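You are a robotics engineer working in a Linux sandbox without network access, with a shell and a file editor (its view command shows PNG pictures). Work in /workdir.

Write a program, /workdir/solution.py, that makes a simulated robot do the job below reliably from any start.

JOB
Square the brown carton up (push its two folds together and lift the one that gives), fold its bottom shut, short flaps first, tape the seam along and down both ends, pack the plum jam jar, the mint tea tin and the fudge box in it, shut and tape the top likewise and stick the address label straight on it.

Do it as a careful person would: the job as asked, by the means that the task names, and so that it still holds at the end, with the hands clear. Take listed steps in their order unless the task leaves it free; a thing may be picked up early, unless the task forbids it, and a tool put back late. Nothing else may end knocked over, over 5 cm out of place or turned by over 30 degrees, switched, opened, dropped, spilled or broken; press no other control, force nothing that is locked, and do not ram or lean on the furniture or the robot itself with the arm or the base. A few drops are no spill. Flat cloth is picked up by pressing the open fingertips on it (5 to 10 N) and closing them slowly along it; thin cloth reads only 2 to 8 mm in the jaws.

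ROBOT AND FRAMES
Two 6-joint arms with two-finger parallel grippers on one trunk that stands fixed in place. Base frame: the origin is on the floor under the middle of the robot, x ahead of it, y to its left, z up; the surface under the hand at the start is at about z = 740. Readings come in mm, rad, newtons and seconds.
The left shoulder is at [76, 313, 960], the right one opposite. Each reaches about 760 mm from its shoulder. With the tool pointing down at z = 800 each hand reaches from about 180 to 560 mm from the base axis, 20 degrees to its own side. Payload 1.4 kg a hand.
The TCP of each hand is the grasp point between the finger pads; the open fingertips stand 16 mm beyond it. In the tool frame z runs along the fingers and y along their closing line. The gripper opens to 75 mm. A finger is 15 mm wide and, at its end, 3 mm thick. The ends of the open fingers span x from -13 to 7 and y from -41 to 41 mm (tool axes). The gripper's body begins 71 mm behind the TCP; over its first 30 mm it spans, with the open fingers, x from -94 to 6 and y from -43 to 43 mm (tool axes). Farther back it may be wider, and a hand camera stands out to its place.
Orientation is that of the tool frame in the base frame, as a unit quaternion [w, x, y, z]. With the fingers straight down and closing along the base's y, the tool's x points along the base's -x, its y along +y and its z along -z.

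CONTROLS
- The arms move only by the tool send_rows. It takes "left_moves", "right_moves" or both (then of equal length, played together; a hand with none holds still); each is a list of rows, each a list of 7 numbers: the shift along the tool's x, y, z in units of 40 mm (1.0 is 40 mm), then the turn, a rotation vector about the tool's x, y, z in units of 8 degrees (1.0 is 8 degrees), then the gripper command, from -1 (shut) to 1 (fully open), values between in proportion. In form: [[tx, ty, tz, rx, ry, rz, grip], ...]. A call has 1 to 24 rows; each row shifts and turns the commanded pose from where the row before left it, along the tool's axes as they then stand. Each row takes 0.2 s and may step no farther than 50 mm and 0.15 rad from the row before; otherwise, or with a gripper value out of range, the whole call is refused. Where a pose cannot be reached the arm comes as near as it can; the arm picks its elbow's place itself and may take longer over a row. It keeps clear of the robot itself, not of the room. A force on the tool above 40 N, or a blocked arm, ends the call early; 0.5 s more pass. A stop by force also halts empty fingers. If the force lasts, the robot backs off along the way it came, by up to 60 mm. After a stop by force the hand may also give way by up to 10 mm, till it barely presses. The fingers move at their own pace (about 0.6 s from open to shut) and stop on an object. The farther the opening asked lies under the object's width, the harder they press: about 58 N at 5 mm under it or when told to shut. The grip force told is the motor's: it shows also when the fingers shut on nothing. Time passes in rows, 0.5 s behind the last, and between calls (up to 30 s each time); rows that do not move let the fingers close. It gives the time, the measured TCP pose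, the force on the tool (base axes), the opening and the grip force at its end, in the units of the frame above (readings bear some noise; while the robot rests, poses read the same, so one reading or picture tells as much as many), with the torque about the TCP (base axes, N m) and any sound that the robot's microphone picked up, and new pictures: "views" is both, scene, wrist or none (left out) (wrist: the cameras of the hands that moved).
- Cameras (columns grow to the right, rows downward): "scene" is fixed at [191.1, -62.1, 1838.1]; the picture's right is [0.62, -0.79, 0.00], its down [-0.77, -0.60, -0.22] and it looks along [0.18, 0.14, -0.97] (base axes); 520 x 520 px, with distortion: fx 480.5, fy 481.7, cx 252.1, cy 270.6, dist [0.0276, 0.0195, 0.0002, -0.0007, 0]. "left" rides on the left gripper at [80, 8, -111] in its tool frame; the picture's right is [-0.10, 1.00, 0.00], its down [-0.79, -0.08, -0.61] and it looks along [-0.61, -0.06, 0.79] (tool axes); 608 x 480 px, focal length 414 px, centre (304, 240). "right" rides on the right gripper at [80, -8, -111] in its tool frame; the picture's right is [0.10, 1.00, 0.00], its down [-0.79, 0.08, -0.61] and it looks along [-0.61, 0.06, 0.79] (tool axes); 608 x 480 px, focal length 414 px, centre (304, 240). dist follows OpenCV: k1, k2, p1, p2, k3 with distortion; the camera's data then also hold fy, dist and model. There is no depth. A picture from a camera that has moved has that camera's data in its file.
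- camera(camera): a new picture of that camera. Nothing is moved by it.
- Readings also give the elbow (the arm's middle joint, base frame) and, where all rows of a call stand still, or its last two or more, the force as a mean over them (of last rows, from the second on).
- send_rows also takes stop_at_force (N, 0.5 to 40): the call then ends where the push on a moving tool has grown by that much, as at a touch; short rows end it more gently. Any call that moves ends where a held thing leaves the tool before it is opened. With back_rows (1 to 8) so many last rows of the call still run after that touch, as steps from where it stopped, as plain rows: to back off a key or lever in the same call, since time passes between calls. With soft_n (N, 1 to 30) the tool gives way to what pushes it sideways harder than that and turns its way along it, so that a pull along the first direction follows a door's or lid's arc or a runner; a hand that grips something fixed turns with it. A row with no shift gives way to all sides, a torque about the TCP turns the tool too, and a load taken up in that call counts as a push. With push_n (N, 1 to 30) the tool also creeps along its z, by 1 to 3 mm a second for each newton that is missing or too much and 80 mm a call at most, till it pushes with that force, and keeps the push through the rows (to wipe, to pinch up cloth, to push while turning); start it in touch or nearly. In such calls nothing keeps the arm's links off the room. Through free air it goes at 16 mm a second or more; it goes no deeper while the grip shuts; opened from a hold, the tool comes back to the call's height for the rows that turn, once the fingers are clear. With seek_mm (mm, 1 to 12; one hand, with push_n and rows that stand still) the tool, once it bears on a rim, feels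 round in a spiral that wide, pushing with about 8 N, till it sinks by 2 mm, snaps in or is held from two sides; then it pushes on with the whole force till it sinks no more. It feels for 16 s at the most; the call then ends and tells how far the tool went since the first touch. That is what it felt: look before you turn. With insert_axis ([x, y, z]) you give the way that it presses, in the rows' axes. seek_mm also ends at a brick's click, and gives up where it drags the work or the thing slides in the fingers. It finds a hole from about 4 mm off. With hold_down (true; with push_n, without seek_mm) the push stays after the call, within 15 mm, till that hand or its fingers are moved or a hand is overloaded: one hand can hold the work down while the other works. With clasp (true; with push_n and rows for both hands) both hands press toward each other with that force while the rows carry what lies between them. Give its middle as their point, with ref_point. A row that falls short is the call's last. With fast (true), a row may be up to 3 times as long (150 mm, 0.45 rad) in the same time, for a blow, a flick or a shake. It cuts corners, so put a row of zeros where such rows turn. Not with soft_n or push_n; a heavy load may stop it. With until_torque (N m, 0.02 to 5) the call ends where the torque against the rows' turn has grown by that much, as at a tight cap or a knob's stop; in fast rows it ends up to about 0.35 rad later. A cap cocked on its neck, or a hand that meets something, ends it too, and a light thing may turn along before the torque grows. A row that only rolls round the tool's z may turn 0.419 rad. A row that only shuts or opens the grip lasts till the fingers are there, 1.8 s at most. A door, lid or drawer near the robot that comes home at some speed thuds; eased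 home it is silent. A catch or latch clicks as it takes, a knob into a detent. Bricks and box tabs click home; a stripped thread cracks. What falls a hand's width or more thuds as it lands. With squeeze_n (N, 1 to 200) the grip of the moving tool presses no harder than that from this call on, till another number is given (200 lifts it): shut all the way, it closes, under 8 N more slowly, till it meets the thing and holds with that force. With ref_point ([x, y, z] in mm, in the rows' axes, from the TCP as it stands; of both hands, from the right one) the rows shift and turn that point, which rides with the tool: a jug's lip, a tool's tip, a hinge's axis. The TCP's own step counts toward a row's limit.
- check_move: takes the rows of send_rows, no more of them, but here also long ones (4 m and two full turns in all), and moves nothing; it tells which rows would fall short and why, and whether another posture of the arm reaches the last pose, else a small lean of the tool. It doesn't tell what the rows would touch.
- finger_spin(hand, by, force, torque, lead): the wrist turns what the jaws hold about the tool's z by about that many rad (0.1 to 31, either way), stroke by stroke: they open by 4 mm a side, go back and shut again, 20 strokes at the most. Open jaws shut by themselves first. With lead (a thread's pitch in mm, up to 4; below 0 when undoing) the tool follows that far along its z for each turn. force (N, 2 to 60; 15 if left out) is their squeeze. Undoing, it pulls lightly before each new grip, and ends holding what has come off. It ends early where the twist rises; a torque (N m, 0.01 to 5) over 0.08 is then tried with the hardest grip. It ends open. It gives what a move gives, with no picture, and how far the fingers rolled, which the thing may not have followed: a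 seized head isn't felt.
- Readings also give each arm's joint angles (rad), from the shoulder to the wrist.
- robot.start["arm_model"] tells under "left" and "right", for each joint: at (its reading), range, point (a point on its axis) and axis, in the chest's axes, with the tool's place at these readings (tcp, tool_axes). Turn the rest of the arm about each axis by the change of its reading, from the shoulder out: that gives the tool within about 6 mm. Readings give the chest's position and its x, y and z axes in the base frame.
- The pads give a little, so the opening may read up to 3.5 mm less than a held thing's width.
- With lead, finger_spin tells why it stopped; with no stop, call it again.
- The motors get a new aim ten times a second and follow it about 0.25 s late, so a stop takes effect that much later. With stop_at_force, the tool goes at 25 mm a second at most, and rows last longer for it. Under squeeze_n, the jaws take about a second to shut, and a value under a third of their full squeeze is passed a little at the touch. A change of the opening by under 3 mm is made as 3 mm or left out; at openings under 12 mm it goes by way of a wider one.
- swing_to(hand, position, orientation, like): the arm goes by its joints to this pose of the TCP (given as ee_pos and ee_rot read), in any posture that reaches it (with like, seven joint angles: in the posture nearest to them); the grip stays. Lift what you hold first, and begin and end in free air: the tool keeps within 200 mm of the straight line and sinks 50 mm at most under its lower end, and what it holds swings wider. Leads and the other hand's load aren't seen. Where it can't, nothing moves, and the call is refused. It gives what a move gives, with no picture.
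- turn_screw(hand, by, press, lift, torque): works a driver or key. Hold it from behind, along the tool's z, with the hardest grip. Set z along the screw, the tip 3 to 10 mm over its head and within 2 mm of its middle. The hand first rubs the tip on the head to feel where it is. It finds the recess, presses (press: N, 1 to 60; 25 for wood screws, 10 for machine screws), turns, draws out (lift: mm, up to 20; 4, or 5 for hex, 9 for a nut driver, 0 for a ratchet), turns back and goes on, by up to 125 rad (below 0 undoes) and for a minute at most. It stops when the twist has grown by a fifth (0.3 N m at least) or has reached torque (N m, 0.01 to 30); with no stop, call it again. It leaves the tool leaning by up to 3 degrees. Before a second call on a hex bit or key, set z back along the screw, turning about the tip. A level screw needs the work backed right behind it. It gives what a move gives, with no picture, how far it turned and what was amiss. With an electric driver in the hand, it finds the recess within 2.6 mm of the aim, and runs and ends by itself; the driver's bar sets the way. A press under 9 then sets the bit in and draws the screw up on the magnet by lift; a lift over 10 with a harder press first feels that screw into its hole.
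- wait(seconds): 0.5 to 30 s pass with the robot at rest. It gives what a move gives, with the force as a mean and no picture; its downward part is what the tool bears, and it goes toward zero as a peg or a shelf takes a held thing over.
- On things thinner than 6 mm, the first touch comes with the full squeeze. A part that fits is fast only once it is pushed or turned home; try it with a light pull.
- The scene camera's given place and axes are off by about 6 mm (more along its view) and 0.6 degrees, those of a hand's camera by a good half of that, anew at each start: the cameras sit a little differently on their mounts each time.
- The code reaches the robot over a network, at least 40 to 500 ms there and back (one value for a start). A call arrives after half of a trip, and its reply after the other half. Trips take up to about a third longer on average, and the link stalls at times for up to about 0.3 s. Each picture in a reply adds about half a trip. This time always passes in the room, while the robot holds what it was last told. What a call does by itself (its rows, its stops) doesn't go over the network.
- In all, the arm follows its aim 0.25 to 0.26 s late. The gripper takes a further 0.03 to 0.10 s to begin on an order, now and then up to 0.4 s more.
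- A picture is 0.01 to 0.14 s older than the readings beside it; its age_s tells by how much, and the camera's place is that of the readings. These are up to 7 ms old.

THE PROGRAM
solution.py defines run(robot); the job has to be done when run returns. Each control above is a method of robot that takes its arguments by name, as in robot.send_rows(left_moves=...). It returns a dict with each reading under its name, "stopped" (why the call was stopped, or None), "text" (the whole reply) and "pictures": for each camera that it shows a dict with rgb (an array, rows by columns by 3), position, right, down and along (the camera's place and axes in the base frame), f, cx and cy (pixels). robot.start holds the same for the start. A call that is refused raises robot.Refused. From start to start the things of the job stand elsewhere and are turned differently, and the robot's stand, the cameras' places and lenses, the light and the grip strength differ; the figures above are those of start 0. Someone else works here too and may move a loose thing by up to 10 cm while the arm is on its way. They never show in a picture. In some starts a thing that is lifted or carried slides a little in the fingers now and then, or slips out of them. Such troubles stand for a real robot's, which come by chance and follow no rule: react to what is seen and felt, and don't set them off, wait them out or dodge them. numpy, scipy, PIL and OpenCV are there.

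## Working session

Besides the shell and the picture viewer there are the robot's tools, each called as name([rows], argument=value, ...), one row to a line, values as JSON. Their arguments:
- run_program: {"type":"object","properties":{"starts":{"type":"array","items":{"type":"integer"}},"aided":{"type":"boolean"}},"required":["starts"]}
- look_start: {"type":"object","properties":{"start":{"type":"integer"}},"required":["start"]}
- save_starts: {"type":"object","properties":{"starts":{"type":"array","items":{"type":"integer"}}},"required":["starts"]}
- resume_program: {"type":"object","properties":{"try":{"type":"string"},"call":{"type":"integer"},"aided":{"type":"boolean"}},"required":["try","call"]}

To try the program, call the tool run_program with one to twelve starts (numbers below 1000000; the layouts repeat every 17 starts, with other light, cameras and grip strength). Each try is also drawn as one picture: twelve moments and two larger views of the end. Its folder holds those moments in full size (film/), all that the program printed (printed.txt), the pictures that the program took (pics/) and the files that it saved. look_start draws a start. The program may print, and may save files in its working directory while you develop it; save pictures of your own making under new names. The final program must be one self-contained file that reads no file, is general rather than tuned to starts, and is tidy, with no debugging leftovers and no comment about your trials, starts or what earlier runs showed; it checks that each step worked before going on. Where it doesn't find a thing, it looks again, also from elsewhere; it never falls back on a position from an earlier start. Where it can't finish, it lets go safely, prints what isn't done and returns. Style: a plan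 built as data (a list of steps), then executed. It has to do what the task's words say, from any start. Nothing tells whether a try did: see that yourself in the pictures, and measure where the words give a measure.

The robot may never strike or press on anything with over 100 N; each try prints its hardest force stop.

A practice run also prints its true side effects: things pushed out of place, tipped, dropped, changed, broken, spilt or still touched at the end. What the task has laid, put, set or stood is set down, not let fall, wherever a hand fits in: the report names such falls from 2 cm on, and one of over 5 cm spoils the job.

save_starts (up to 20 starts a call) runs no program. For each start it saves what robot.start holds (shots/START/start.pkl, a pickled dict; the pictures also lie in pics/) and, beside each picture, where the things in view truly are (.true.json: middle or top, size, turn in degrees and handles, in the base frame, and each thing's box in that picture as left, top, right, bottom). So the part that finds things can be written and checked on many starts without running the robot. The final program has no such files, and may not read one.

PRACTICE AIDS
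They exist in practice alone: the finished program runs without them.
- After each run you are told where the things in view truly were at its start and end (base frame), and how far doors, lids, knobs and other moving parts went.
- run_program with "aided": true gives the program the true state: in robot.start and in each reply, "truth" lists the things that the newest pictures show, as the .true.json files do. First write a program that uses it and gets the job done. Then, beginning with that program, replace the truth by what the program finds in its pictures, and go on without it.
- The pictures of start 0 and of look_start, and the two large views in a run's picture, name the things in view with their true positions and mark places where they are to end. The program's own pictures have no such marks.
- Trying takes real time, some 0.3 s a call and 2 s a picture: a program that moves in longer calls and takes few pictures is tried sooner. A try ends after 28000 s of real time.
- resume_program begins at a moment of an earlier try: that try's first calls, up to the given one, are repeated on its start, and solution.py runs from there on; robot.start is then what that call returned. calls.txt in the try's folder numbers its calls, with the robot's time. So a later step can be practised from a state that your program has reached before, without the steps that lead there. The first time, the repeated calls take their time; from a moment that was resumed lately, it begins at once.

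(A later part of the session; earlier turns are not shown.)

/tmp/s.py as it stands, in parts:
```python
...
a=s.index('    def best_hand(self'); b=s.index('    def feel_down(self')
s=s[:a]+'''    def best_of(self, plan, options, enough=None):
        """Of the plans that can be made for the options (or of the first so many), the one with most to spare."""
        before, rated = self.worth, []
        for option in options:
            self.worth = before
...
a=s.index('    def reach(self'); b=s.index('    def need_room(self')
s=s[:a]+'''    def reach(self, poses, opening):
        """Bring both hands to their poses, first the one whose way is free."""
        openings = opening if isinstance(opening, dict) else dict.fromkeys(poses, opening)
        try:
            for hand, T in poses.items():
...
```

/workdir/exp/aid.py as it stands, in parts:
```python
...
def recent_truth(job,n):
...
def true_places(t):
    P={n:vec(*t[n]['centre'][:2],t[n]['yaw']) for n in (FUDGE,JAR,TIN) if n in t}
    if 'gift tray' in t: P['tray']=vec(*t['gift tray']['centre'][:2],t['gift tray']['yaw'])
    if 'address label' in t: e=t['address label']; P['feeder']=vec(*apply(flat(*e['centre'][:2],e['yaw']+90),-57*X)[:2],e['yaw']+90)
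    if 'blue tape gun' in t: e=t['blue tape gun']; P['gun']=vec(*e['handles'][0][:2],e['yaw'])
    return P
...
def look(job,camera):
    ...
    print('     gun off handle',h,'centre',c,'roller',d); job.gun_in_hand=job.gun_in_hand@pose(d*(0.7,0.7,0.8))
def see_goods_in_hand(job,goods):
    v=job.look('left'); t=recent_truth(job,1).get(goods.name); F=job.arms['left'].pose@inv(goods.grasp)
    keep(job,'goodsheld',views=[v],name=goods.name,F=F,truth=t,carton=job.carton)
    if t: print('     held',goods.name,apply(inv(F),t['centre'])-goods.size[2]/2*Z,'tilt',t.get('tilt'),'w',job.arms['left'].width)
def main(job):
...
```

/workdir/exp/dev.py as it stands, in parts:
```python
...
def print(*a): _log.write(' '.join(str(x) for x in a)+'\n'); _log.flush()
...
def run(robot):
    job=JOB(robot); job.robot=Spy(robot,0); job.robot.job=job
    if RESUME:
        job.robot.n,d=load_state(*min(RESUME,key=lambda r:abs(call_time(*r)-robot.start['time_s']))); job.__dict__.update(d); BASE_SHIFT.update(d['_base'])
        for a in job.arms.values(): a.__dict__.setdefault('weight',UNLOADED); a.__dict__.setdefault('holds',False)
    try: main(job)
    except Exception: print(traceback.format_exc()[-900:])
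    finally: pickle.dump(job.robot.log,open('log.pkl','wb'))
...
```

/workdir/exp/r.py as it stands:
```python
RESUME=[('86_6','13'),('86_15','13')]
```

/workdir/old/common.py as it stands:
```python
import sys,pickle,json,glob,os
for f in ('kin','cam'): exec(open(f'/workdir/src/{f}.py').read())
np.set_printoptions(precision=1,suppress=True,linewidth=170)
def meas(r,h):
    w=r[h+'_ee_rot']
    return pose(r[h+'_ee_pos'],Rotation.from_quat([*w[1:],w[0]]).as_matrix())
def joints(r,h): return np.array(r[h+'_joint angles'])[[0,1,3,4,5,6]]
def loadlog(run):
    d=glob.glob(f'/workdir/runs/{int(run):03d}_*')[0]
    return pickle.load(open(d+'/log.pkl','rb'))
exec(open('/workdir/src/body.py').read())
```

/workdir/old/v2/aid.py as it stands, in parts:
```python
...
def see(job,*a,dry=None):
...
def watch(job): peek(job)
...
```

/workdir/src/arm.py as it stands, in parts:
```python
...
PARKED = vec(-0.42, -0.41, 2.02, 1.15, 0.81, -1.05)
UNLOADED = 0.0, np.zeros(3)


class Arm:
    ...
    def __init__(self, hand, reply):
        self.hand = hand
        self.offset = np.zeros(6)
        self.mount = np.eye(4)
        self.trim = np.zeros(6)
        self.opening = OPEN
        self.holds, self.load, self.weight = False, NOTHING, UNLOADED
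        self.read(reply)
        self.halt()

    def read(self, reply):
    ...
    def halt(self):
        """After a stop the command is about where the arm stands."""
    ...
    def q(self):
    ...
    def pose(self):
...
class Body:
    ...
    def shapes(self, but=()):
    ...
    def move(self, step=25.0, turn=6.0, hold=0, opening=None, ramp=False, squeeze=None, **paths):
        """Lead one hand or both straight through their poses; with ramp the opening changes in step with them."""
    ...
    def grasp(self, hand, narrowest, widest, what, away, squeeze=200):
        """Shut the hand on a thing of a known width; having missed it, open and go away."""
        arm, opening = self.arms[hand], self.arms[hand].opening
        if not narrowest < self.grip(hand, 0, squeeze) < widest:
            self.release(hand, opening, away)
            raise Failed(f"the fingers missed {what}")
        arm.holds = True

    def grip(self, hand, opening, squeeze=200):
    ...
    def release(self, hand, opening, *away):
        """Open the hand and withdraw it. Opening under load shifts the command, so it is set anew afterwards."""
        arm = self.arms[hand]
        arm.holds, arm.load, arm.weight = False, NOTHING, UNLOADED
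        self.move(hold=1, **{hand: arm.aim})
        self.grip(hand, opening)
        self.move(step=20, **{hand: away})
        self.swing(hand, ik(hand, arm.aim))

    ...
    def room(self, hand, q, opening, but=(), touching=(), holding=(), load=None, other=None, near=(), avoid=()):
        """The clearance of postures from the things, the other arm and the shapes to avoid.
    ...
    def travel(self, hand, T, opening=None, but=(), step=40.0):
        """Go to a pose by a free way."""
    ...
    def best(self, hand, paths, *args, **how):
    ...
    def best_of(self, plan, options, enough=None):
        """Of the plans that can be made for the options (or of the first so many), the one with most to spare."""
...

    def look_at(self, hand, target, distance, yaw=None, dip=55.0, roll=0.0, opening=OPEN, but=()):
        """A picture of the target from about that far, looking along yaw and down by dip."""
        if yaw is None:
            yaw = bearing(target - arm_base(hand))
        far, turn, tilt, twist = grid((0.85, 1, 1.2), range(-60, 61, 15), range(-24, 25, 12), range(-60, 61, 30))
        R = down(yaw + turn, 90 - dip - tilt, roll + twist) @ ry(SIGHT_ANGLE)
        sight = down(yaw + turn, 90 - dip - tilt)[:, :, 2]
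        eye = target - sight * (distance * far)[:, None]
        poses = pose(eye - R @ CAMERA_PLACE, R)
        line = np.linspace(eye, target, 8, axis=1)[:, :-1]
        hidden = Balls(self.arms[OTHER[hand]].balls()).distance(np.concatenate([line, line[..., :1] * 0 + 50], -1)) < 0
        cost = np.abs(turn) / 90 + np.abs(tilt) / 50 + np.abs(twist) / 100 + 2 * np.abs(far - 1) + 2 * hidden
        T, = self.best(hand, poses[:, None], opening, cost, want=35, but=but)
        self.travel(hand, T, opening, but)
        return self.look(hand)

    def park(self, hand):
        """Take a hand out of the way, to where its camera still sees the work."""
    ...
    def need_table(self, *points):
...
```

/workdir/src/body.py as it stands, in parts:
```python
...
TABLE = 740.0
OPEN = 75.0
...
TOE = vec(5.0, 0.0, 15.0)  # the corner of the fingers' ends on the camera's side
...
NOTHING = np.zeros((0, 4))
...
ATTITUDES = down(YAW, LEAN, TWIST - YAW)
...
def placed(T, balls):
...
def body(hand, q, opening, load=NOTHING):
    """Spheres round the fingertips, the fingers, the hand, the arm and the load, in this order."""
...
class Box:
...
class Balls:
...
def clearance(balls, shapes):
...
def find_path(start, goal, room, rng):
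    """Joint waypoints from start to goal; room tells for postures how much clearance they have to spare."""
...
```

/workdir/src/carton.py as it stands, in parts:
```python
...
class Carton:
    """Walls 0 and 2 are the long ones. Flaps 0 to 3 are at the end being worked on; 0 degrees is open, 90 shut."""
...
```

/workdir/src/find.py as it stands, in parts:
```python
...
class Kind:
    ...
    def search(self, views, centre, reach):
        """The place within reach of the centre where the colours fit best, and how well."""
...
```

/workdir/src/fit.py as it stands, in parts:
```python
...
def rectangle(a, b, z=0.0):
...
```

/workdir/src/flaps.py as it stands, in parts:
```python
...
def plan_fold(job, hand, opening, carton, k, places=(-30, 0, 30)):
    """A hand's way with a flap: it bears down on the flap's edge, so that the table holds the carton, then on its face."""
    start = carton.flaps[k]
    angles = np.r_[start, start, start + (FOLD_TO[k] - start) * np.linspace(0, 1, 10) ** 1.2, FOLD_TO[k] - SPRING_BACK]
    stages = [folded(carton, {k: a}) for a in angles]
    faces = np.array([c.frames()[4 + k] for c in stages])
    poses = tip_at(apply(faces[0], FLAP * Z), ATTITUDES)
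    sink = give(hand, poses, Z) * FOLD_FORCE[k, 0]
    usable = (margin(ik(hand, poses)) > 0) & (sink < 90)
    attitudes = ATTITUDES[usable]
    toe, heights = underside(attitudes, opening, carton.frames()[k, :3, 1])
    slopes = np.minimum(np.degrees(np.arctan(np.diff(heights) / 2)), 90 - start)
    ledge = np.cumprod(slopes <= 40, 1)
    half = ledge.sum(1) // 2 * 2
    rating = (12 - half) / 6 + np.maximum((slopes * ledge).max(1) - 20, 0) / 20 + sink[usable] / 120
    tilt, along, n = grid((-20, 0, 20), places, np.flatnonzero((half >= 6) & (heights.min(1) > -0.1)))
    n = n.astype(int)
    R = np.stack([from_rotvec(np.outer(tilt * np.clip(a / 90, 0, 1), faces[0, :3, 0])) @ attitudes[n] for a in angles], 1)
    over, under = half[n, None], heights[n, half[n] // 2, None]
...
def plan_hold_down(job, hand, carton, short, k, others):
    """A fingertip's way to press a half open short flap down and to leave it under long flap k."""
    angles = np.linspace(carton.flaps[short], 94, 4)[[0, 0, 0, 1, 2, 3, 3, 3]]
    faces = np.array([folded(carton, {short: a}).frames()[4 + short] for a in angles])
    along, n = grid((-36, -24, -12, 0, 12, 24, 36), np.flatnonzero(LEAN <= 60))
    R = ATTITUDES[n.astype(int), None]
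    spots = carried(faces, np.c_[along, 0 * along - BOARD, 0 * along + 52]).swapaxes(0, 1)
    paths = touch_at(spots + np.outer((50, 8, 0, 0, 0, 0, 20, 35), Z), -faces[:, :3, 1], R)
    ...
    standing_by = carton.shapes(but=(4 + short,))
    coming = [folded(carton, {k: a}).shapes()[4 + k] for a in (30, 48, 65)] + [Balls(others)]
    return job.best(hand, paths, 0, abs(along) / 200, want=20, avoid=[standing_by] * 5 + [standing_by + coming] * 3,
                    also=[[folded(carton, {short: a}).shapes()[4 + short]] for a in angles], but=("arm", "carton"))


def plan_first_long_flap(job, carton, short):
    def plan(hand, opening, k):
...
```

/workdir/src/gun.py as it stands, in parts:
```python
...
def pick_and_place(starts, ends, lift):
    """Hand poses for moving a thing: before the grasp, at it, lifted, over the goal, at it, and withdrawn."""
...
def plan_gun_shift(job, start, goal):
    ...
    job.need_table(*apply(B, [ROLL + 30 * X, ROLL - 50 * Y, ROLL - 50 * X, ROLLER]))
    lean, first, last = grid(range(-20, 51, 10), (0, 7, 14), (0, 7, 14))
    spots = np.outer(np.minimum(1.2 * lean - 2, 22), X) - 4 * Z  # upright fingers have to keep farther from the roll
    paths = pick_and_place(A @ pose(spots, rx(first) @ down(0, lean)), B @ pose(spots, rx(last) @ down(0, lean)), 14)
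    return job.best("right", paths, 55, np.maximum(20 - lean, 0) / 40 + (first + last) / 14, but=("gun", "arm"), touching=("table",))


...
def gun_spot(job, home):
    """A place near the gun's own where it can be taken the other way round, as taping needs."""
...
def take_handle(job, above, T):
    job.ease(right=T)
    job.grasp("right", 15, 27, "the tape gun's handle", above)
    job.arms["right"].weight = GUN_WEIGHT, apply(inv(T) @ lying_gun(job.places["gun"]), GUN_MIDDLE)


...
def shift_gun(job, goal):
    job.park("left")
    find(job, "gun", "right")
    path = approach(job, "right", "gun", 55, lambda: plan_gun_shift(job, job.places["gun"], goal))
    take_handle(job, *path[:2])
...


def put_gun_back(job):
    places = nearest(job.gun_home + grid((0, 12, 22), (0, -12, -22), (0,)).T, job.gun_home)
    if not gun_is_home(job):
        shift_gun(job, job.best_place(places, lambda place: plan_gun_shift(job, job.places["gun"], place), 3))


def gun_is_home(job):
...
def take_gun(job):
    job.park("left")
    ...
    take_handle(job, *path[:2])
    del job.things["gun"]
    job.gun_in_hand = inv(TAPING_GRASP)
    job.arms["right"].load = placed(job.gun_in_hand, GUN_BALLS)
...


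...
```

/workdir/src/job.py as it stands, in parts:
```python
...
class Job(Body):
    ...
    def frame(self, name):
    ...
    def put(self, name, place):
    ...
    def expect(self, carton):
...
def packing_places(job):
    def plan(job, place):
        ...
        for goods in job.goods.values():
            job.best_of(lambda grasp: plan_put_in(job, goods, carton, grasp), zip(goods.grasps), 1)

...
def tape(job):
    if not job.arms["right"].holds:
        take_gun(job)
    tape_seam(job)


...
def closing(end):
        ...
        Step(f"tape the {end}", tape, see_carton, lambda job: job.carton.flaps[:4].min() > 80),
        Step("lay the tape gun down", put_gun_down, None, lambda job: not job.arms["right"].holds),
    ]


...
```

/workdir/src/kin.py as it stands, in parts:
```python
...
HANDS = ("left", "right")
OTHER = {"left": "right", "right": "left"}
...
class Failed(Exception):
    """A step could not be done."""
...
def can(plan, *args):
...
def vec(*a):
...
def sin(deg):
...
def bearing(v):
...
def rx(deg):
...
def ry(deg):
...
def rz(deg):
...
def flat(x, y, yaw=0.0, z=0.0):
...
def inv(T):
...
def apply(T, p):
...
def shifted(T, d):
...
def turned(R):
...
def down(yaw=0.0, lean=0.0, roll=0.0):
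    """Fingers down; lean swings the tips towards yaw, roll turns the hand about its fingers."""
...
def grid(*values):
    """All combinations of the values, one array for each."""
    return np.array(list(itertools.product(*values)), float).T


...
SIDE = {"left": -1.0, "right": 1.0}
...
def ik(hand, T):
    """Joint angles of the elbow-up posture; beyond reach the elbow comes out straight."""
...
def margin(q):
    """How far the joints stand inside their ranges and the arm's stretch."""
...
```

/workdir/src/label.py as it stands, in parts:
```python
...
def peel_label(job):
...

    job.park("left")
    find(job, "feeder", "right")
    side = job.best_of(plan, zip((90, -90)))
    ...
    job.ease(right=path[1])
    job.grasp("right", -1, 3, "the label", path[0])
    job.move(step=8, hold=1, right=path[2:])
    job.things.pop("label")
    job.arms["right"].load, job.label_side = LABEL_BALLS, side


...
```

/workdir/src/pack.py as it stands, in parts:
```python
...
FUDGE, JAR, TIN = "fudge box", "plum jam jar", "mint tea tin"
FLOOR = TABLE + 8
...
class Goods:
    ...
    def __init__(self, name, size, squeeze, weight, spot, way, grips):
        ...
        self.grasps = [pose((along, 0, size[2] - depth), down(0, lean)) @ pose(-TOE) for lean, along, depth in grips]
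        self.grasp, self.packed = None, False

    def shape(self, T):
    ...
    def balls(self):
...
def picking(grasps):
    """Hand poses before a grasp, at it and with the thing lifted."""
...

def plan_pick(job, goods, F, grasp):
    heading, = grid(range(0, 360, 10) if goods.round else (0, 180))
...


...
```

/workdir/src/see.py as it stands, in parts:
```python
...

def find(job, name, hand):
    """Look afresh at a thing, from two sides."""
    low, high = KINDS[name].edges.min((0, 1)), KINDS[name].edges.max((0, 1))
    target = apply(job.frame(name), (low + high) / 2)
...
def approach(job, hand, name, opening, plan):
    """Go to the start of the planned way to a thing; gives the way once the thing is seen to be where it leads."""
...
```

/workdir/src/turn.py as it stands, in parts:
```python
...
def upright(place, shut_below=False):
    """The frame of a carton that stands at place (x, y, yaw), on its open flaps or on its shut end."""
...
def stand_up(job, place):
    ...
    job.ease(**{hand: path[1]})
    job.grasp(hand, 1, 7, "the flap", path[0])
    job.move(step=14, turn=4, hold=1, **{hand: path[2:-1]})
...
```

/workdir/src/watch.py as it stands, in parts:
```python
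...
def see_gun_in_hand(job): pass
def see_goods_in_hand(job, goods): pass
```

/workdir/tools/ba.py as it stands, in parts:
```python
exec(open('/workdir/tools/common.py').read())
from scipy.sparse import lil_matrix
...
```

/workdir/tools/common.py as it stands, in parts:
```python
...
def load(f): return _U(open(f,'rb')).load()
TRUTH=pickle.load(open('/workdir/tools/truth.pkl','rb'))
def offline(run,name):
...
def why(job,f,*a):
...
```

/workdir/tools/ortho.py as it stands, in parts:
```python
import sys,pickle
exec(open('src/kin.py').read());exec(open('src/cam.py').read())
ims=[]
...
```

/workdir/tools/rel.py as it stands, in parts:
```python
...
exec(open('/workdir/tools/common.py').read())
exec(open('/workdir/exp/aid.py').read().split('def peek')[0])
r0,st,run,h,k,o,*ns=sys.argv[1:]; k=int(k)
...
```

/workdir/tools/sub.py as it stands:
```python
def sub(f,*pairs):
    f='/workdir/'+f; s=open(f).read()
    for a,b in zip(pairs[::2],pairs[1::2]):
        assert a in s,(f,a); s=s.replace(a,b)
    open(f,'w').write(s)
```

```bash
cd /workdir && cat > /tmp/e.py <<'E'
import sys; sys.path.insert(0,'/workdir/tools')
from sub import sub
s=open('/workdir/src/pack.py').read()
s=s[:s.index('def plan_pick(')]+'''def plan_pick(job, hand, goods, F, grasp):
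    heading, = grid(range(0, 360, 10) if goods.round else (0, 180))
    paths = picking(F @ turned(rz(heading)) @ grasp)
    return job.best(hand, paths, goods.opening, want=20, but=("arm", goods.name), touching=("table", "tray"))


def plan_put_in(job, hand, goods, carton, grasp):
    """The hand's way down into the carton, leaning away from the wall that the spot is next to."""
    heights, ahead, tipped = goods.way.T
    aside = np.sign(goods.spot[1])
    yaw, tilt = grid(range(0, 17, 4), range(4, 15, 2)) * abs(aside)
    spots = np.c_[goods.spot[0] + ahead, goods.spot[1] * np.interp(heights, (55, 150), (1, 0.85)), heights + FLOOR - carton.T[2, 3]]
    spots = spots + np.outer(sin(tilt), goods.size[1] / 2 * Z)[:, None]
    paths = carton.T @ pose(spots, (rz(aside * yaw) @ rx(aside * tilt))[:, None] @ ry(-tipped)) @ grasp
    inside = [Box(b.T, 2 * b.half - (0, 4, 0)) for b in carton.shapes()] + [g.shape(g.in_place(carton)) for g in job.goods.values() if g.packed]
    return job.best(hand, paths, goods.size[1] + 7, tilt / 20 + yaw / 80, want=9, but=("arm", "carton", goods.name),
                    avoid=[inside] * len(heights), load=NOTHING)


def plan_packing(job, goods, F):
    """A hand and a grasp with which the goods can be picked up from F and go into the carton."""
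    def plan(hand, grasp):
        plan_pick(job, hand, goods, F, grasp)
        plan_put_in(job, hand, goods, job.carton, grasp)
        return hand, grasp

    return job.best_of(plan, itertools.product(HANDS, goods.grasps))


def plan_moving(job, hand, goods, F, goal):
    """The way to move the goods over the table with whatever grasp the hand can make; they roll into line as it shuts."""
    if clearance(placed(goal, goods.balls()), job.shapes(("table", goods.name))) < 12:
        raise Failed(f"no room for the {goods.name}")
    job.need_table(*apply(goal, rectangle(*goods.size[:2])))
    headings, rolls, spots = (range(0, 360, 30), (0,), (0,)) if goods.round else ((0, 180), range(-16, 17, 4), (-20, 0, 20))
    lean, heading, flip, roll, along = grid(range(-50, 61, 10), headings, headings, rolls, spots)
    at = turned(rz(heading)) @ pose(np.outer(along, X) + (goods.size[2] - 22) * Z)
    hold = turned(down(0, lean)) @ pose(-TOE)
    paths = np.hstack([picking(F @ at @ turned(rx(roll)) @ hold), picking(goal @ turned(rz(flip)) @ at @ hold)[:, ::-1]])
    return job.best(hand, paths, goods.opening, abs(lean) / 100 + abs(roll) / 16 + abs(along) / 60, want=20,
                    but=("arm", goods.name), touching=("table", "tray"))


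def pick_up(job, hand, goods, plan):
    arm = job.arms[hand]
    job.park(OTHER[hand])
    path = approach(job, hand, goods.name, goods.opening, plan)
    job.ease(**{hand: path[1]})
    job.grasp(hand, goods.size[1] - 6, goods.size[1] + 9, goods.name, path[0], goods.squeeze)
    F = job.frame(goods.name)
    heading = bearing(path[1, :3, 1]) - 90 - bearing(F[:, 0])
    F = F @ turned(rz(heading if goods.round else 180 * round(heading / 180)))
    goods.grasp = inv(F) @ path[1]
    arm.load, arm.weight = placed(inv(goods.grasp), goods.balls()), (goods.weight, apply(inv(goods.grasp), goods.size[2] / 2 * Z))
    job.move(step=12, hold=1, **{hand: path[2]})
    return path


def plan_setting_ready(job, goods):
    """A hand, and a place on the table to which it can move the goods and from which they can be packed."""
    def plan(hand, place):
        plan_moving(job, hand, goods, job.frame(goods.name), flat(*place, TABLE))
        plan_packing(job, goods, flat(*place, TABLE))
        return hand, place

    options = []
    for hand in HANDS:
        spots = grid(range(300, 561, 25), -SIDE[hand] * np.arange(100, 451, 25), (0,) if goods.round else range(-60, 61, 20)).T
        frames = flat(*spots.T, TABLE)
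        free = clearance(placed(frames, goods.balls()), job.shapes(("table", goods.name)))
        ease = np.minimum(margin(ik(hand, frames @ goods.grasps[0])), 0.4) + np.minimum(free, 100) / 150
        if can(plan_moving, job, hand, goods, job.frame(goods.name), frames[ease.argmax()]):
            options += [(hand, spot) for spot in spots[np.argsort(-ease)][:60]]
    return job.best_of(plan, options, 4)


def set_ready(job, goods):
    """Set the goods down where they can be taken as the carton needs it."""
    hand, place = plan_setting_ready(job, goods)
    path = pick_up(job, hand, goods, lambda: plan_moving(job, hand, goods, job.frame(goods.name), flat(*place, TABLE)))
    job.travel(hand, path[3])
    job.ease(**{hand: shifted(path[4], 8 * Z)})
    job.move(step=6, hold=1, **{hand: shifted(path[4], -3 * Z)})
    job.put(goods.name, place)
    job.release(hand, goods.opening, path[5])


def put_in(job, hand, goods):
    arm = job.arms[hand]
    job.travel(hand, plan_put_in(job, hand, goods, job.carton, goods.grasp)[0])
    see_goods_in_hand(job, hand, goods)
    path = plan_put_in(job, hand, goods, job.carton, goods.grasp)
    job.ease(**{hand: path[1]})
    for k, (T, slack) in enumerate(zip([*path[2:-1], shifted(path[-1], -5 * Z)], (10, 10, 10, 20))):
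        job.move(step=8, hold=1, **{hand: T})
        if arm.pose[2, 3] - T[2, 3] > slack:
            job.move(step=12, **{hand: path[k + 1::-1]})
            raise Failed(f"the {goods.name} met something on its way into the carton")
    goods.packed = True
    job.release(hand, goods.size[1] + 7, *path[-2::-1])


def take_goods(job, goods):
    find(job, goods.name)
    if not can(plan_packing, job, goods, job.frame(goods.name)):
        for other in job.goods.values():
            if other is not goods and not other.packed and not can(plan_setting_ready, job, goods):
                set_ready(job, other)
        set_ready(job, goods)
        find(job, goods.name)
    hand, grasp = plan_packing(job, goods, job.frame(goods.name))
    pick_up(job, hand, goods, lambda: plan_pick(job, hand, goods, job.frame(goods.name), grasp))


def pack(job, name):
    if not job.holder(name):
        take_goods(job, job.goods[name])
    put_in(job, job.holder(name), job.goods[name])
'''
open('/workdir/src/pack.py','w').write(s)
sub('src/pack.py','''        self.grasp, self.packed = None, False
''','''        self.opening, self.grasp, self.packed = size[1] + 19, None, False

    def in_place(self, carton):
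        return carton.T @ pose((*self.spot, FLOOR - carton.T[2, 3]))
''')
sub('src/arm.py','''        self.holds, self.load, self.weight = False, NOTHING, UNLOADED
        self.read(reply)
        self.halt()
''','''        self.unload()
        self.read(reply)
        self.halt()

    def unload(self):
        self.holds, self.load, self.weight = None, NOTHING, (0.0, np.zeros(3))
''','UNLOADED = 0.0, np.zeros(3)\n','',
'''                brushed = re.search(r"row (\\d+).*left the tool", reply["stopped"] or "")
                if not brushed or any(self.arms[h].holds for h in paths):
                    raise Failed(reply["stopped"] or "the arm fell short of its way")
                played = int(brushed[1])
''','''                slipped = re.search(r"row (\\d+).*left the tool", reply["stopped"] or "")
                if not slipped:
                    raise Failed(reply["stopped"] or "the arm fell short of its way")
                for arm in (self.arms[h] for h in paths if self.arms[h].holds):
                    what = arm.holds
                    arm.unload()
                    raise Failed(f"the {what} slipped out of the fingers")
                played = int(slipped[1])
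''',
'''        if not narrowest < self.grip(hand, 0, squeeze) < widest:
            self.release(hand, opening, away)
            raise Failed(f"the fingers missed {what}")
        arm.holds = True
''','''        if not (can(self.grip, hand, 0, squeeze) and narrowest < arm.width < widest):
            self.release(hand, opening, away)
            raise Failed(f"the fingers missed the {what}")
        arm.holds = what
        self.things.pop(what, None)

    def holder(self, what):
        return next((hand for hand in HANDS if self.arms[hand].holds == what), None)
''','arm.holds, arm.load, arm.weight = False, NOTHING, UNLOADED','arm.unload()',
'''dip=55.0, roll=0.0, opening=OPEN, but=()):
        """A picture of the target from about that far, looking along yaw and down by dip."""
''','''dip=55.0, roll=0.0, but=()):
        """A picture of the target from about that far, looking along yaw and down by dip."""
        opening = self.arms[hand].opening if self.arms[hand].holds else OPEN
''')
sub('src/turn.py','"the flap"','"flap"')
sub('src/label.py','"the label", path[0]','"label", path[0]','    job.things.pop("label")\n','','find(job, "feeder", "right")','find(job, "feeder")','    job.park("left")\n    find','    find')
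sub('src/gun.py','''"the tape gun's handle"''','"gun"','    del job.things["gun"]\n','','''    job.park("left")
    find(job, "gun", "right")
    path''','''    path''','''    job.park("left")
    find(job, "gun", "right")
''','''    find(job, "gun")
''','''    if not gun_is_home(job):
''','''    find(job, "gun")
    if not gun_is_home(job):
''')
sub('src/see.py','''def find(job, name, hand):
    """Look afresh at a thing, from two sides."""
''','''def find(job, name):
    """Look afresh at a thing, from two sides."""
    hand = HANDS[int(job.places[name][1] < 0)]
    job.park(OTHER[hand])
''','find(job, name, hand)','find(job, name)')
sub('src/job.py','find(job, "gun", "right")','find(job, "gun")','''job.best_of(lambda grasp: plan_put_in(job, goods, carton, grasp), zip(goods.grasps), 1)''','''job.best_of(lambda hand, grasp: plan_put_in(job, hand, goods, carton, grasp), itertools.product(HANDS, goods.grasps), 1)''',
'''    if not job.arms["right"].holds:
        take_gun''','''    if not job.holder("gun"):
        take_gun''','''    if not job.arms["right"].holds:
        peel''','''    if not job.holder("label"):
        peel''','lambda job: not job.arms["right"].holds','lambda job: not job.holder("gun")')
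sub('exp/aid.py','''def see_goods_in_hand(job,goods):
    v=job.look('left'); t=recent_truth(job,1).get(goods.name); F=job.arms['left'].pose''','''def see_goods_in_hand(job,hand,goods):
    v=job.look(hand); t=recent_truth(job,1).get(goods.name); F=job.arms[hand].pose''',"job.arms['left'].width)","job.arms[hand].width)")
sub('exp/dev.py',"for a in job.arms.values(): a.__dict__.setdefault('weight',UNLOADED); a.__dict__.setdefault('holds',False)","for n,g in getattr(job,'goods',{}).items(): g.opening=g.size[1]+19")
sub('src/watch.py','def see_goods_in_hand(job, goods)','def see_goods_in_hand(job, hand, goods)') if 'def see_goods_in_hand(job, goods)' in open('/workdir/src/watch.py').read() else 0
E
python /tmp/e.py; cat src/watch.py; cat > /tmp/a.py <<'E'
exec(open('/workdir/tools/common.py').read())
job=offline('87_6','17')
for g in job.goods.values(): g.opening=g.size[1]+19
for s in range(17):
    if s in (11,13): continue
    P=true_places(TRUTH[s]) if 'blue tape gun' in TRUTH[s] else {n:vec(*TRUTH[s][n]['centre'][:2],TRUTH[s][n]['yaw']) for n in (FUDGE,JAR,TIN)}|{'tray':vec(*TRUTH[s]['gift tray']['centre'][:2],TRUTH[s]['gift tray']['yaw'])}
    for n in ('tray',FUDGE,JAR,TIN): job.put(n,P[n])
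    o=''; t=time.time()
    for g in job.goods.values(): g.packed=False
    for n,g in job.goods.items():
        r=why(job,plan_packing,g,job.frame(n)); o+=f' {n[:4]} {r}'
        if r[-1].isalpha(): o+=' ready '+why(job,plan_setting_ready,g)
        g.packed=True; del job.things[n]
    print(s,o,'%.1fs'%(time.time()-t))
E
python /tmp/a.py
```

```text
def see_carton(job): pass
def see_gun_in_hand(job): pass
def see_goods_in_hand(job, hand, goods): pass
0  fudg -2.3 plum -1.2 mint -1.8 0.4s
1  fudg -2.2 plum -1.4 mint -1.8 0.4sTraceback (most recent call last):
  File "/tmp/a.py", line 6, in <module>
    P=true_places(TRUTH[s]) if 'blue tape gun' in TRUTH[s] else {n:vec(*TRUTH[s][n]['centre'][:2],TRUTH[s][n]['yaw']) for n in (FUDGE,JAR,TIN)}|{'tray':vec(*TRUTH[s]['gift tray']['centre'][:2],TRUTH[s]['gift tray']['yaw'])}
                                                                                                                                                             ~~~~~~~~^^^^^^^^^^^^^
KeyError: 'gift tray'
```

```bash
cd /workdir && cat > /tmp/a.py <<'E'
exec(open('/workdir/tools/common.py').read())
job=offline('87_6','17')
for g in job.goods.values(): g.opening=g.size[1]+19
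for s in range(17):
    if s in (11,13): continue
    P={n:vec(*TRUTH[s][n]['centre'][:2],TRUTH[s][n]['yaw']) for n in (FUDGE,JAR,TIN)}; P['tray']=vec(*((P[JAR]+P[TIN])/4+P[FUDGE]/2)[:2],P[JAR][2])
    for n in ('tray',FUDGE,JAR,TIN): job.put(n,P[n])
    o=''; t=time.time()
    for g in job.goods.values(): g.packed=False
    for n,g in job.goods.items():
        r=why(job,plan_packing,g,job.frame(n)); o+=f' {n[:4]} {r}'
        if r[-1].isalpha(): o+=' ready '+why(job,plan_setting_ready,g)
        g.packed=True; del job.things[n]
    print(s,o,'%.1fs'%(time.time()-t))
E
python /tmp/a.py
```

```text
0  fudg -2.3 plum -1.2 mint -1.8 0.4s
1  fudg -2.2 plum -1.4 mint -1.8 0.4s
2  fudg  pac ready -4.8 plum -1.2 mint -1.8 1.7s
3  fudg -2.3 plum -1.2 mint -1.8 0.4s
4  fudg -2.5 plum -1.2 mint -1.8 0.4s
5  fudg -2.8 plum -1.2 mint -1.8 0.3s
6  fudg  pac ready -4.4 plum -1.2 mint -1.8 1.7s
7  fudg -2.5 plum -1.2 mint -1.8 0.4s
8  fudg -2.3 plum -1.2 mint -1.8 0.4s
9  fudg -2.3 plum -1.2 mint -1.8 0.4s
10  fudg -2.5 plum -1.2 mint -1.8 0.4s
12  fudg -2.5 plum -1.2 mint -1.8 0.4s
14  fudg -2.5 plum -1.2 mint -1.8 0.4s
15  fudg -2.4 plum -1.2 mint -1.8 0.4s
16  fudg -2.3 plum -1.2 mint -1.8 0.3s
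```

```bash
cd /workdir && cat > /tmp/e.py <<'E'
import sys; sys.path.insert(0,'/workdir/tools')
from sub import sub
sub('src/gun.py','''    lean, first, last = grid(range(-20, 51, 10), (0, 7, 14), (0, 7, 14))
    spots = np.outer(np.minimum(1.2 * lean - 2, 22), X) - 4 * Z  # upright fingers have to keep farther from the roll
    paths = pick_and_place(A @ pose(spots, rx(first) @ down(0, lean)), B @ pose(spots, rx(last) @ down(0, lean)), 14)
    return job.best("right", paths, 55, np.maximum(20 - lean, 0) / 40 + (first + last) / 14, but=("gun", "arm"), touching=("table",))
''','''    lean, tilt = grid(range(-20, 51, 10), (0, 3, 6))
    spots = np.outer(np.minimum(1.2 * lean - 2, 22), X) - 4 * Z  # upright fingers have to keep farther from the roll
    grasps = pose(spots, rx(tilt) @ down(0, lean))
    return job.best("right", pick_and_place(A @ grasps, B @ grasps, 14), 55, np.maximum(20 - lean, 0) / 40 + tilt / 6,
                    but=("gun", "arm"), touching=("table",))
''')
E
python /tmp/e.py; cat > /tmp/a.py <<'E'
exec(open('/workdir/tools/common.py').read())
job=offline('86_15','13'); print(job.places['gun'])
job.worth=0; sp=gun_spot(job,job.places['gun']); print(sp,job.worth)
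job.worth=0; P=plan_gun_shift(job,job.places['gun'],sp); print(job.worth,P[1], job.room('right',ik('right',P),55,but=('gun','arm'),touching=('table',)))
print(why(job,plan_gun_shift,sp,job.places['gun']), why(job,plan_taping,job.carton))
E
python /tmp/a.py
```

```text
[ 219.  -435.5   -7.8]
[ 219.  -495.5   22.2] -1.0
-1.0 [[  -0.9    0.1   -0.3  193.2]
 [   0.1    1.     0.  -432. ]
 [   0.3    0.    -0.9  765. ]
 [   0.     0.     0.     1. ]] [44.4 18.1 32.1 32.6 27.1 46.3]
-1.0 -0.5
```

```bash
cd /workdir && echo "RESUME=[('87_6','17')]" > exp/r.py && tools/b exp/r.py
```

```text
resume 087_start6 call 355 842.4
```

resume_program(try="087_start6", call=355, aided=true)

```text
start 6: the program ran to its end; ended at 1607 s after 368 calls; force stops 0; side effects: none; picture: runs/090_start6/film.png
truly, at the start (base frame, mm): brown carton middle [437.0, 173.0, 742.0], turned -96.0 degrees; plum jam jar middle [514.0, 402.0, 778.0], turned 101.0 degrees; brown carton inside top [393.0, 178.0, 818.0], turned -96.0 degrees; mint tea tin middle [494.0, 505.0, 779.0], turned 101.0 degrees; fudge box middle [587.0, 472.0, 764.0], turned 103.0 degrees; address label middle [535.0, -198.0, 815.0], turned -97.0 degrees; brown carton back bottom flap middle [332.0, 34.0, 751.0], turned to 0.0 degrees (shut 90.0, open 0.0); brown carton back wall middle [421.0, 24.0, 751.0], turned to 178.0 degrees (shut 90.0, open 0.0); brown carton front bottom flap middle [349.0, 183.0, 742.0], turned to 0.0 degrees (shut 90.0, open 0.0); brown carton left bottom flap middle [357.0, 217.0, 748.0], turned to 0.0 degrees (shut 90.0, open 0.0); brown carton back top flap middle [509.0, 14.0, 751.0], turned to 0.0 degrees (shut 90.0, open 0.0); brown carton left wall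 middle [441.0, 208.0, 748.0], turned to 2.0 degrees (shut 90.0, open 0.0); brown carton front top flap middle [526.0, 163.0, 742.0], turned to 0.0 degrees (shut 90.0, open 0.0); brown carton left top flap middle [525.0, 199.0, 748.0], turned to 0.0 degrees (shut 90.0, open 0.0); label feeder middle [561.0, -201.0, 777.0], turned -97.0 degrees; gift tray middle [543.0, 463.0, 746.0], turned 101.0 degrees
truly, at the end (base frame, mm): brown carton middle [523.0, 105.0, 792.0], turned -14.0 degrees; address label middle [504.0, 3.0, 845.0], turned -103.0 degrees; blue tape gun middle [440.0, -380.0, 769.0], turned -11.0 degrees; brown carton left top flap middle [434.0, 48.0, 839.0], turned to 89.9 degrees (shut 90.0, open 0.0); brown carton left wall middle [397.0, 56.0, 792.0], turned to 89.7 degrees (shut 90.0, open 0.0); brown carton front top flap middle [514.0, 68.0, 843.0], turned to 90.2 degrees (shut 90.0, open 0.0); label feeder middle [561.0, -201.0, 777.0], turned -97.0 degrees; gift tray middle [543.0, 464.0, 746.0], turned 101.0 degrees; brown carton back wall middle [487.0, -45.0, 792.0], turned to 90.3 degrees (shut 90.0, open 0.0); brown carton back top flap middle [496.0, -8.0, 843.0], turned to 90.2 degrees (shut 90.0, open 0.0); brown carton right top flap middle [577.0, 13.0, 839.0], turned to 89.9 degrees (shut 90.0, open 0.0)
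truly, parts that move: brown carton back bottom flap turns from 90 (shut) to 0 (open) degrees: 0 at the start, 0 to 90.3 on the way, 90 at the end; brown carton back wall turns from 90 (shut) to 0 (open) degrees: 178 at the start, 90.1 to 178 on the way, 90.3 at the end; brown carton front bottom flap turns from 90 (shut) to 0 (open) degrees: 0 at the start, 0 to 90.3 on the way, 90 at the end; brown carton left bottom flap turns from 90 (shut) to 0 (open) degrees: 0 at the start, 0 to 90 on the way, 89.9 at the end; brown carton back top flap turns from 90 (shut) to 0 (open) degrees: 0 at the start, 0 to 90.3 on the way, 90.2 at the end; brown carton left wall turns from 90 (shut) to 0 (open) degrees: 2 at the start, 2 to 89.9 on the way, 89.7 at the end; brown carton front top flap turns from 90 (shut) to 0 (open) degrees: 0 at the start, -0.5 to 90.3 on the way, 90.2 at the end; brown carton left top flap turns from 90 (shut) to 0 (open) degrees: 0 at the start, -0.1 to 159.7 on the way, 89.9 at the end
```

```bash
cd /workdir; N=100 tools/s 90_6
```

```text
## runs/090_start6
-- 17 pack the fudge box
     361 locate fudge box True [586.8 475.3 -77.8] err [-0.2  3.3 -0.8]
     364 see_near fudge box True [593.3 476.3 -77.4] err [ 6.3  4.3 -0.4]
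     387 locate fudge box True [312.5 200.   60.6] err [ 0.5  1.  -0.4]
     390 see_near fudge box False [312.5 200.   60.6] err [28.5 46.   0.6]
     396 locate fudge box True [283.9 155.4  60.1] err [-0.1  1.4  0.1]
     398 see_near fudge box True [284.5 157.1  60.6] err [0.5 3.1 0.6]
     held fudge box [-6.1  0.   1.6] tilt 16 w 43.4
     423 at [505 45 793] x[ 94 -34 -0] z[ -0 -0 100] sh90 fl[ 0 0 0 0 90 90 90 89]
       fudge box [  0.7   1.4 -25.5] tilt 0
-- 18 pack the plum jam jar
     429 locate plum jam jar True [512.7 402.3   0. ] err [-1.3  0.3  0. ]
     432 see_near plum jam jar True [515.3 403.2   0. ] err [1.3 1.2 0. ]
     held plum jam jar [-6.  -0.9 -2.9] tilt 12 w 53.0
     456 at [505 45 793] x[ 94 -34 -0] z[ -0 -0 100] sh90 fl[ 0 0 0 0 90 90 90 89]
       fudge box [  0.7   1.4 -25.5] tilt 0
       plum jam jar [ 79.3  40.1 -11.6] tilt 0
-- 19 pack the mint tea tin
     462 locate mint tea tin True [494.8 508.4   0. ] err [0.8 3.4 0. ]
     465 see_near mint tea tin False [494.8 508.4   0. ] err [0.8 3.4 0. ]
     471 locate mint tea tin True [495.4 504.8  -0. ] err [ 1.4 -0.2  0. ]
     473 see_near mint tea tin True [500.  506.4  -0. ] err [6.  1.4 0. ]
     held mint tea tin [-9.3 -0.5 -1.9] tilt 7 w 50.2
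     497 at [505 45 793] x[ 94 -33 -0] z[ 0 -0 100] sh90 fl[ 0 0 0 0 90 90 90 89]
       fudge box [  1.    1.4 -25.5] tilt 0
       plum jam jar [ 79.6  39.9 -11.5] tilt 0
       mint tea tin [ 76.3 -34.4 -10.2] tilt 0
-- 20 fold the top's near short flap
     510 at [505 45 792] x[ 94 -33 0] z[ -1 -0 100] sh90 fl[ 0 0 0 55 90 90 90 89]
-- 21 crease the top's near short flap
     524 at [509 43 792] x[ 94 -35 1] z[ -1 -0 100] sh90 fl[ 0 0 0 84 90 90 90 89]
-- 22 fold the top's far short flap
     538 at [509 43 792] x[ 94 -35 0] z[ -0 -0 100] sh90 fl[ 0 55 0 84 90 90 90 89]
-- 23 fold the top's first long flap
trouble as I fold the top's first long flap: no free way for the arm
     550 at [509 43 792] x[ 94 -35 0] z[ -0 -0 100] sh90 fl[ 0 57 0 84 90 90 90 89]
trouble as I fold the top's first long flap: no free way for the arm
     562 at [509 43 792] x[ 94 -35 0] z[ -0 -0 100] sh90 fl[ 0 59 0 84 90 90 90 89]
     582 at [509 43 792] x[ 94 -35 0] z[ -0 -1 100] sh90 fl[47 86 0 86 90 90 90 89]
-- 24 fold the top's second long flap
     595 at [506 31 792] x[ 97 -24 -0] z[ 0 -0 100] sh90 fl[47 86 37 86 90 90 90 89]
-- 25 bring the top within the tape gun's reach
     600 at [506 31 792] x[ 97 -24 -0] z[ 0 -0 100] sh90 fl[47 86 37 86 90 90 90 89]
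-- 26 tape the top
     606 locate gun True [ 346.9 -447.3   50.3] err [-2.1  1.7  0.3]
     609 see_near gun True [ 348.1 -449.7   50.4] err [-0.9 -0.7  0.4]
     gun off handle [ 7.  -3.4  5.3] centre [ 7.  -2.4  4.7] roller [ 7.  -1.1  3.7]
  NOTE 635 heard: rip, rip
  NOTE 638 heard: rip, rip
  NOTE 639 heard: rip
  NOTE 642 heard: rip, rip, rip, rip
  NOTE 643 heard: rip, rip
  NOTE 647 heard: rip
  NOTE 649 heard: rip, rip
  NOTE 650 heard: snap
     658 at [505 30 792] x[ 97 -23 -0] z[ 0 -0 100] sh90 fl[90 90 90 90 90 90 90 89]
-- 27 lay the tape gun down
-- 28 put the tape gun back
     674 locate gun True [ 344.5 -450.1   50.4] err [-2.5  0.9  0.4]
     676 see_near gun True [ 347.  -447.6   50.3] err [0.  3.4 0.3]
     692 locate gun True [ 342.7 -377.8  -10.4] err [-1.3  2.2  0.6]
-- 29 stick the label on
     698 locate feeder True [ 476.9 -191.3   -6.6] err [-1.5 -0.2  0.4]
     700 see_near feeder True [ 473.6 -192.    -6.8] err [-4.9 -1.   0.2]
-- 30 take the hands away
== mark 31 call 723 t 1606.9 real 1525
```

View /workdir/runs/090_start6/film.png

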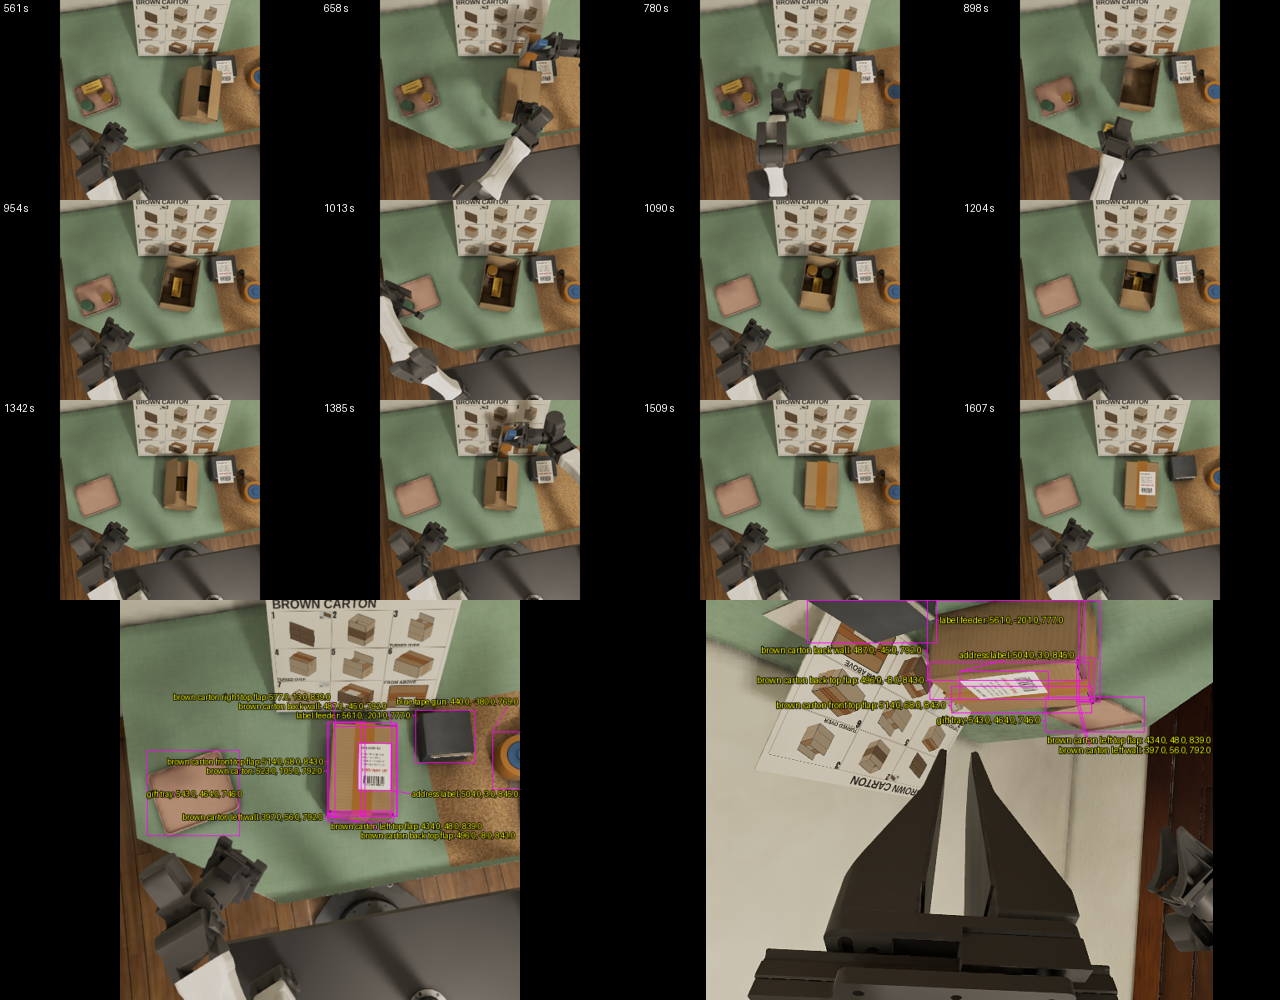

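```bash
cd /workdir && grep -E "^(53[9]|54[0-7]|56[3-9]|57[0-9]) " runs/090_start6/trace.txt | cut -c1-150; grep mark runs/090_start6/out.txt | awk '{print $3,$5,$7,$9}' | tr '\n' ';'; cat > /tmp/a.py <<'E'
exec(open('/workdir/tools/common.py').read())
job=offline('90_6','23'); t=time.time()
k,hold,fold=plan_first_long_flap(job,job.carton,1); print(k,fold[0],fold[1],job.worth,time.time()-t)
h=OTHER[fold[0]]; job.arms[h].reading=ik(h,hold[5])-job.arms[h].offset; job.arms[h].width=0
hand=fold[0]; q=ik(hand,fold[2]); print(job.room(hand,q,fold[1]),job.room(hand,q,fold[1],but=('carton',)))
for seed in range(4):
    t=time.time()
    try: p=find_path(PARKED,q[0],lambda q:job.room(hand,q,fold[1])-18,np.random.default_rng(seed)); print(len(p),time.time()-t)
    except Blocked: print('blocked',time.time()-t)
print(job.room(hand,PARKED,0))
E
python /tmp/a.py
```

```text
539 travel:676 t1154 r [ 302.7 -305.7 1028.4] F[ 0.4 0.2 -1.1] w30
540 travel:676 t1158 l [556. -7.3 942.7] F[-1. 0.7 0.4] w0
541 fold_first_long_flap:1635 t1160 l [560.9 -1.1 914.7] F[-0. 0. 0.6] w0
542 fold_first_long_flap:1635 t1161 l [564.3 -1.6 897.3] F[ 0.2 0.1 -0.1] w0
543 fold_first_long_flap:1635 t1162 l [569. 2.6 881.4] F[-0. -0.2 0.3] w0
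544 fold_first_long_flap:1636 t1166 l [554.8 5.5 834.6] F[-1.6 0.7 -1.8] w0
545 back_off:2228 t1198 l [526.8 2.9 861. ] F[-1.2 -0.2 1.7] w0
546 travel:676 t1203 l [ 328.9 309.5 1027.6] F[-0.4 0.1 0.8] w0
547 travel:676 t1204 r [ 301.2 -305.2 1028.8] F[ 1.1 0.5 -1.9] w30
563 travel:676 t1272 r [ 303.8 -305.9 1030.8] F[ 0.5 0.2 -0.7] w30
564 travel:676 t1276 l [583.1 59.7 946.1] F[-0.6 0.1 -0.2] w0
565 fold_first_long_flap:1635 t1277 l [578.8 56.6 910.8] F[ 0.1 -0.3 0.5] w0
566 fold_first_long_flap:1635 t1278 l [584. 52.1 896.5] F[ 0.3 -0.3 -0.3] w0
567 fold_first_long_flap:1635 t1280 l [584.5 49.4 880. ] F[-0.2 0. -0.1] w0
568 fold_first_long_flap:1636 t1283 l [572.7 53.4 831.2] F[-2.1 1.3 -0.7] w0
569 travel:676 t1287 r [427.6 -15.2 959.8] F[ 1.1 -0.7 -1.2] w0
570 press_flap:1598 t1288 r [425.7 -19.7 946.4] F[ 1.4 -0.3 -0.7] w0
571 press_flap:1598 t1289 r [426.4 -21.1 933.9] F[-0. -0.6 -0.9] w0
572 press_flap:1598 t1290 r [426.2 -21.4 927.6] F[ 0.8 -0. -0.6] w0
573 press_flap:1607 t1296 r [441.4 30.1 877.1] F[ 0.3 -0.3 -7.4] w0
574 let_go:1629 t1298 l [559.4 73. 912.7] F[-0.4 0.6 1.8] w0
575 travel:676 t1301 l [ 328.4 305.9 1028.8] F[-1.1 1.3 2.4] w0
576 press_flap:1613 t1304 r [446.8 38.1 846.7] F[ 2.9 1.9 -9.5] w0
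577 fold_first_long_flap:1637 t1308 r [438.2 0.1 955.7] F[-1.9 0.3 0.5] w0
578 travel:676 t1310 l [ 327.8 308.3 1028.3] F[ 0.5 -0.1 -0.7] w0
579 travel:676 t1314 r [ 302.7 -305.7 1031.6] F[ 1.1 0.7 -2.2] w0
18 423 954.2 516;19 456 1004.4 575;20 497 1065.5 645;21 510 1090.1 676;22 524 1114.4 703;23 538 1143.9 736;24 582 1313.5 1051;25 595 1342.1 1087;26 600 1345.9 1093;27 658 1480.6 1357;28 668 1499.6 1384;29 692 1533.6 1422;30 721 1602.7 1522;31 723 1606.9 1525;2 right 0 -5.044101775056891 7.080501079559326
[-50.4 -30.  -26.2 -28.4 -29.5 -28.3 -24.3 -17.6  -8.5   2.3  12.5   4.4  10.6  -2.9 -14.7 -21.5] [-50.4 -30.  -26.2 -28.4 -29.5 -28.3 -24.3 -17.6  -8.5   2.3  12.5  17.4  10.6  -2.9 -14.7 -21.5]
blocked 16.23699402809143
blocked 15.25877070426941
blocked 16.918865203857422
blocked 17.099777460098267
134.7030718188597
```

```bash
cd /workdir && cat > /tmp/e.py <<'E'
import sys; sys.path.insert(0,'/workdir/tools')
from sub import sub
sub('src/flaps.py',''' for a in (30, 48, 65)] + [Balls(others)]
''',''' for a in (30, 48, 65)]
''','''for a in angles], but=("arm", "carton"))


def plan_first''','''for a in angles], but=("carton",), other=others)


def plan_first''')
E
python /tmp/e.py; cat > /tmp/a.py <<'E'
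exec(open('/workdir/tools/common.py').read())
job=offline('90_6','23')
for below in (1,0):
  for p in [(509,43,-20),(500,0,-20),(440,60,-5),(440,0,-20),(400,30,-15),(470,80,-25)]:
    c=Carton(upright(p,below),90,[0,55,0,84]+[90*below]*4); job.expect(c); t=time.time(); job.worth=0
    try: k,hold,fold=plan_first_long_flap(job,c,1)
    except Failed: print(below,p,'fail'); continue
    hand=fold[0]; h=OTHER[hand]; q=ik(hand,fold[2]); o=body(h,ik(h,hold[5]),0)
    print(below,p,k,hand,fold[1],'%.1f %.1fs'%(job.worth,time.time()-t),job.room(hand,q[:7],fold[1],but=('carton',),other=o))
E
python /tmp/a.py
```

```text
Traceback (most recent call last):
  File "/tmp/a.py", line 6, in <module>
    try: k,hold,fold=plan_first_long_flap(job,c,1)
                     ~~~~~~~~~~~~~~~~~~~~^^^^^^^^^
  File "<string>", line 1592, in plan_first_long_flap
  File "<string>", line 733, in best_of
  File "<string>", line 1588, in plan
  File "<string>", line 1533, in plan_fold
ValueError: not enough values to unpack (expected 3, got 0)
```

```bash
cd /workdir && cat > /tmp/e.py <<'E'
import sys; sys.path.insert(0,'/workdir/tools')
from sub import sub
sub('src/kin.py','''    return np.array(list(itertools.product(*values)), float).T
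''','''    if min(map(len, values)) == 0:
        raise Failed("no way to do it is left")
    return np.array(list(itertools.product(*values)), float).T
''')
sub('src/flaps.py','''    attitudes = ATTITUDES[usable]
''','''    if not usable.any():
        raise Failed(f"the {hand} hand does not reach the flap")
    attitudes = ATTITUDES[usable]
''')
E
python /tmp/e.py; OMP_NUM_THREADS=1 python /tmp/a.py
```

```text
1 (509, 43, -20) fail
1 (500, 0, -20) fail
1 (440, 60, -5) 0 right 0 -2.8 12.2s [22.6 30.  32.8 25.4 16.8  9.1  3.6]
1 (440, 0, -20) 0 right 0 -2.2 13.1s [22.9 32.1 34.9 28.  20.  12.9  7.9]
1 (400, 30, -15) 0 right 0 -1.9 15.7s [31.3 46.1 50.5 44.1 37.1 31.4 28.1]
1 (470, 80, -25) fail
0 (509, 43, -20) fail
0 (500, 0, -20) fail
0 (440, 60, -5) fail
0 (440, 0, -20) fail
0 (400, 30, -15) 0 right 0 -2.4 11.4s [23.8 31.8 34.7 27.4 18.9 11.2  5.6]
0 (470, 80, -25) fail
```

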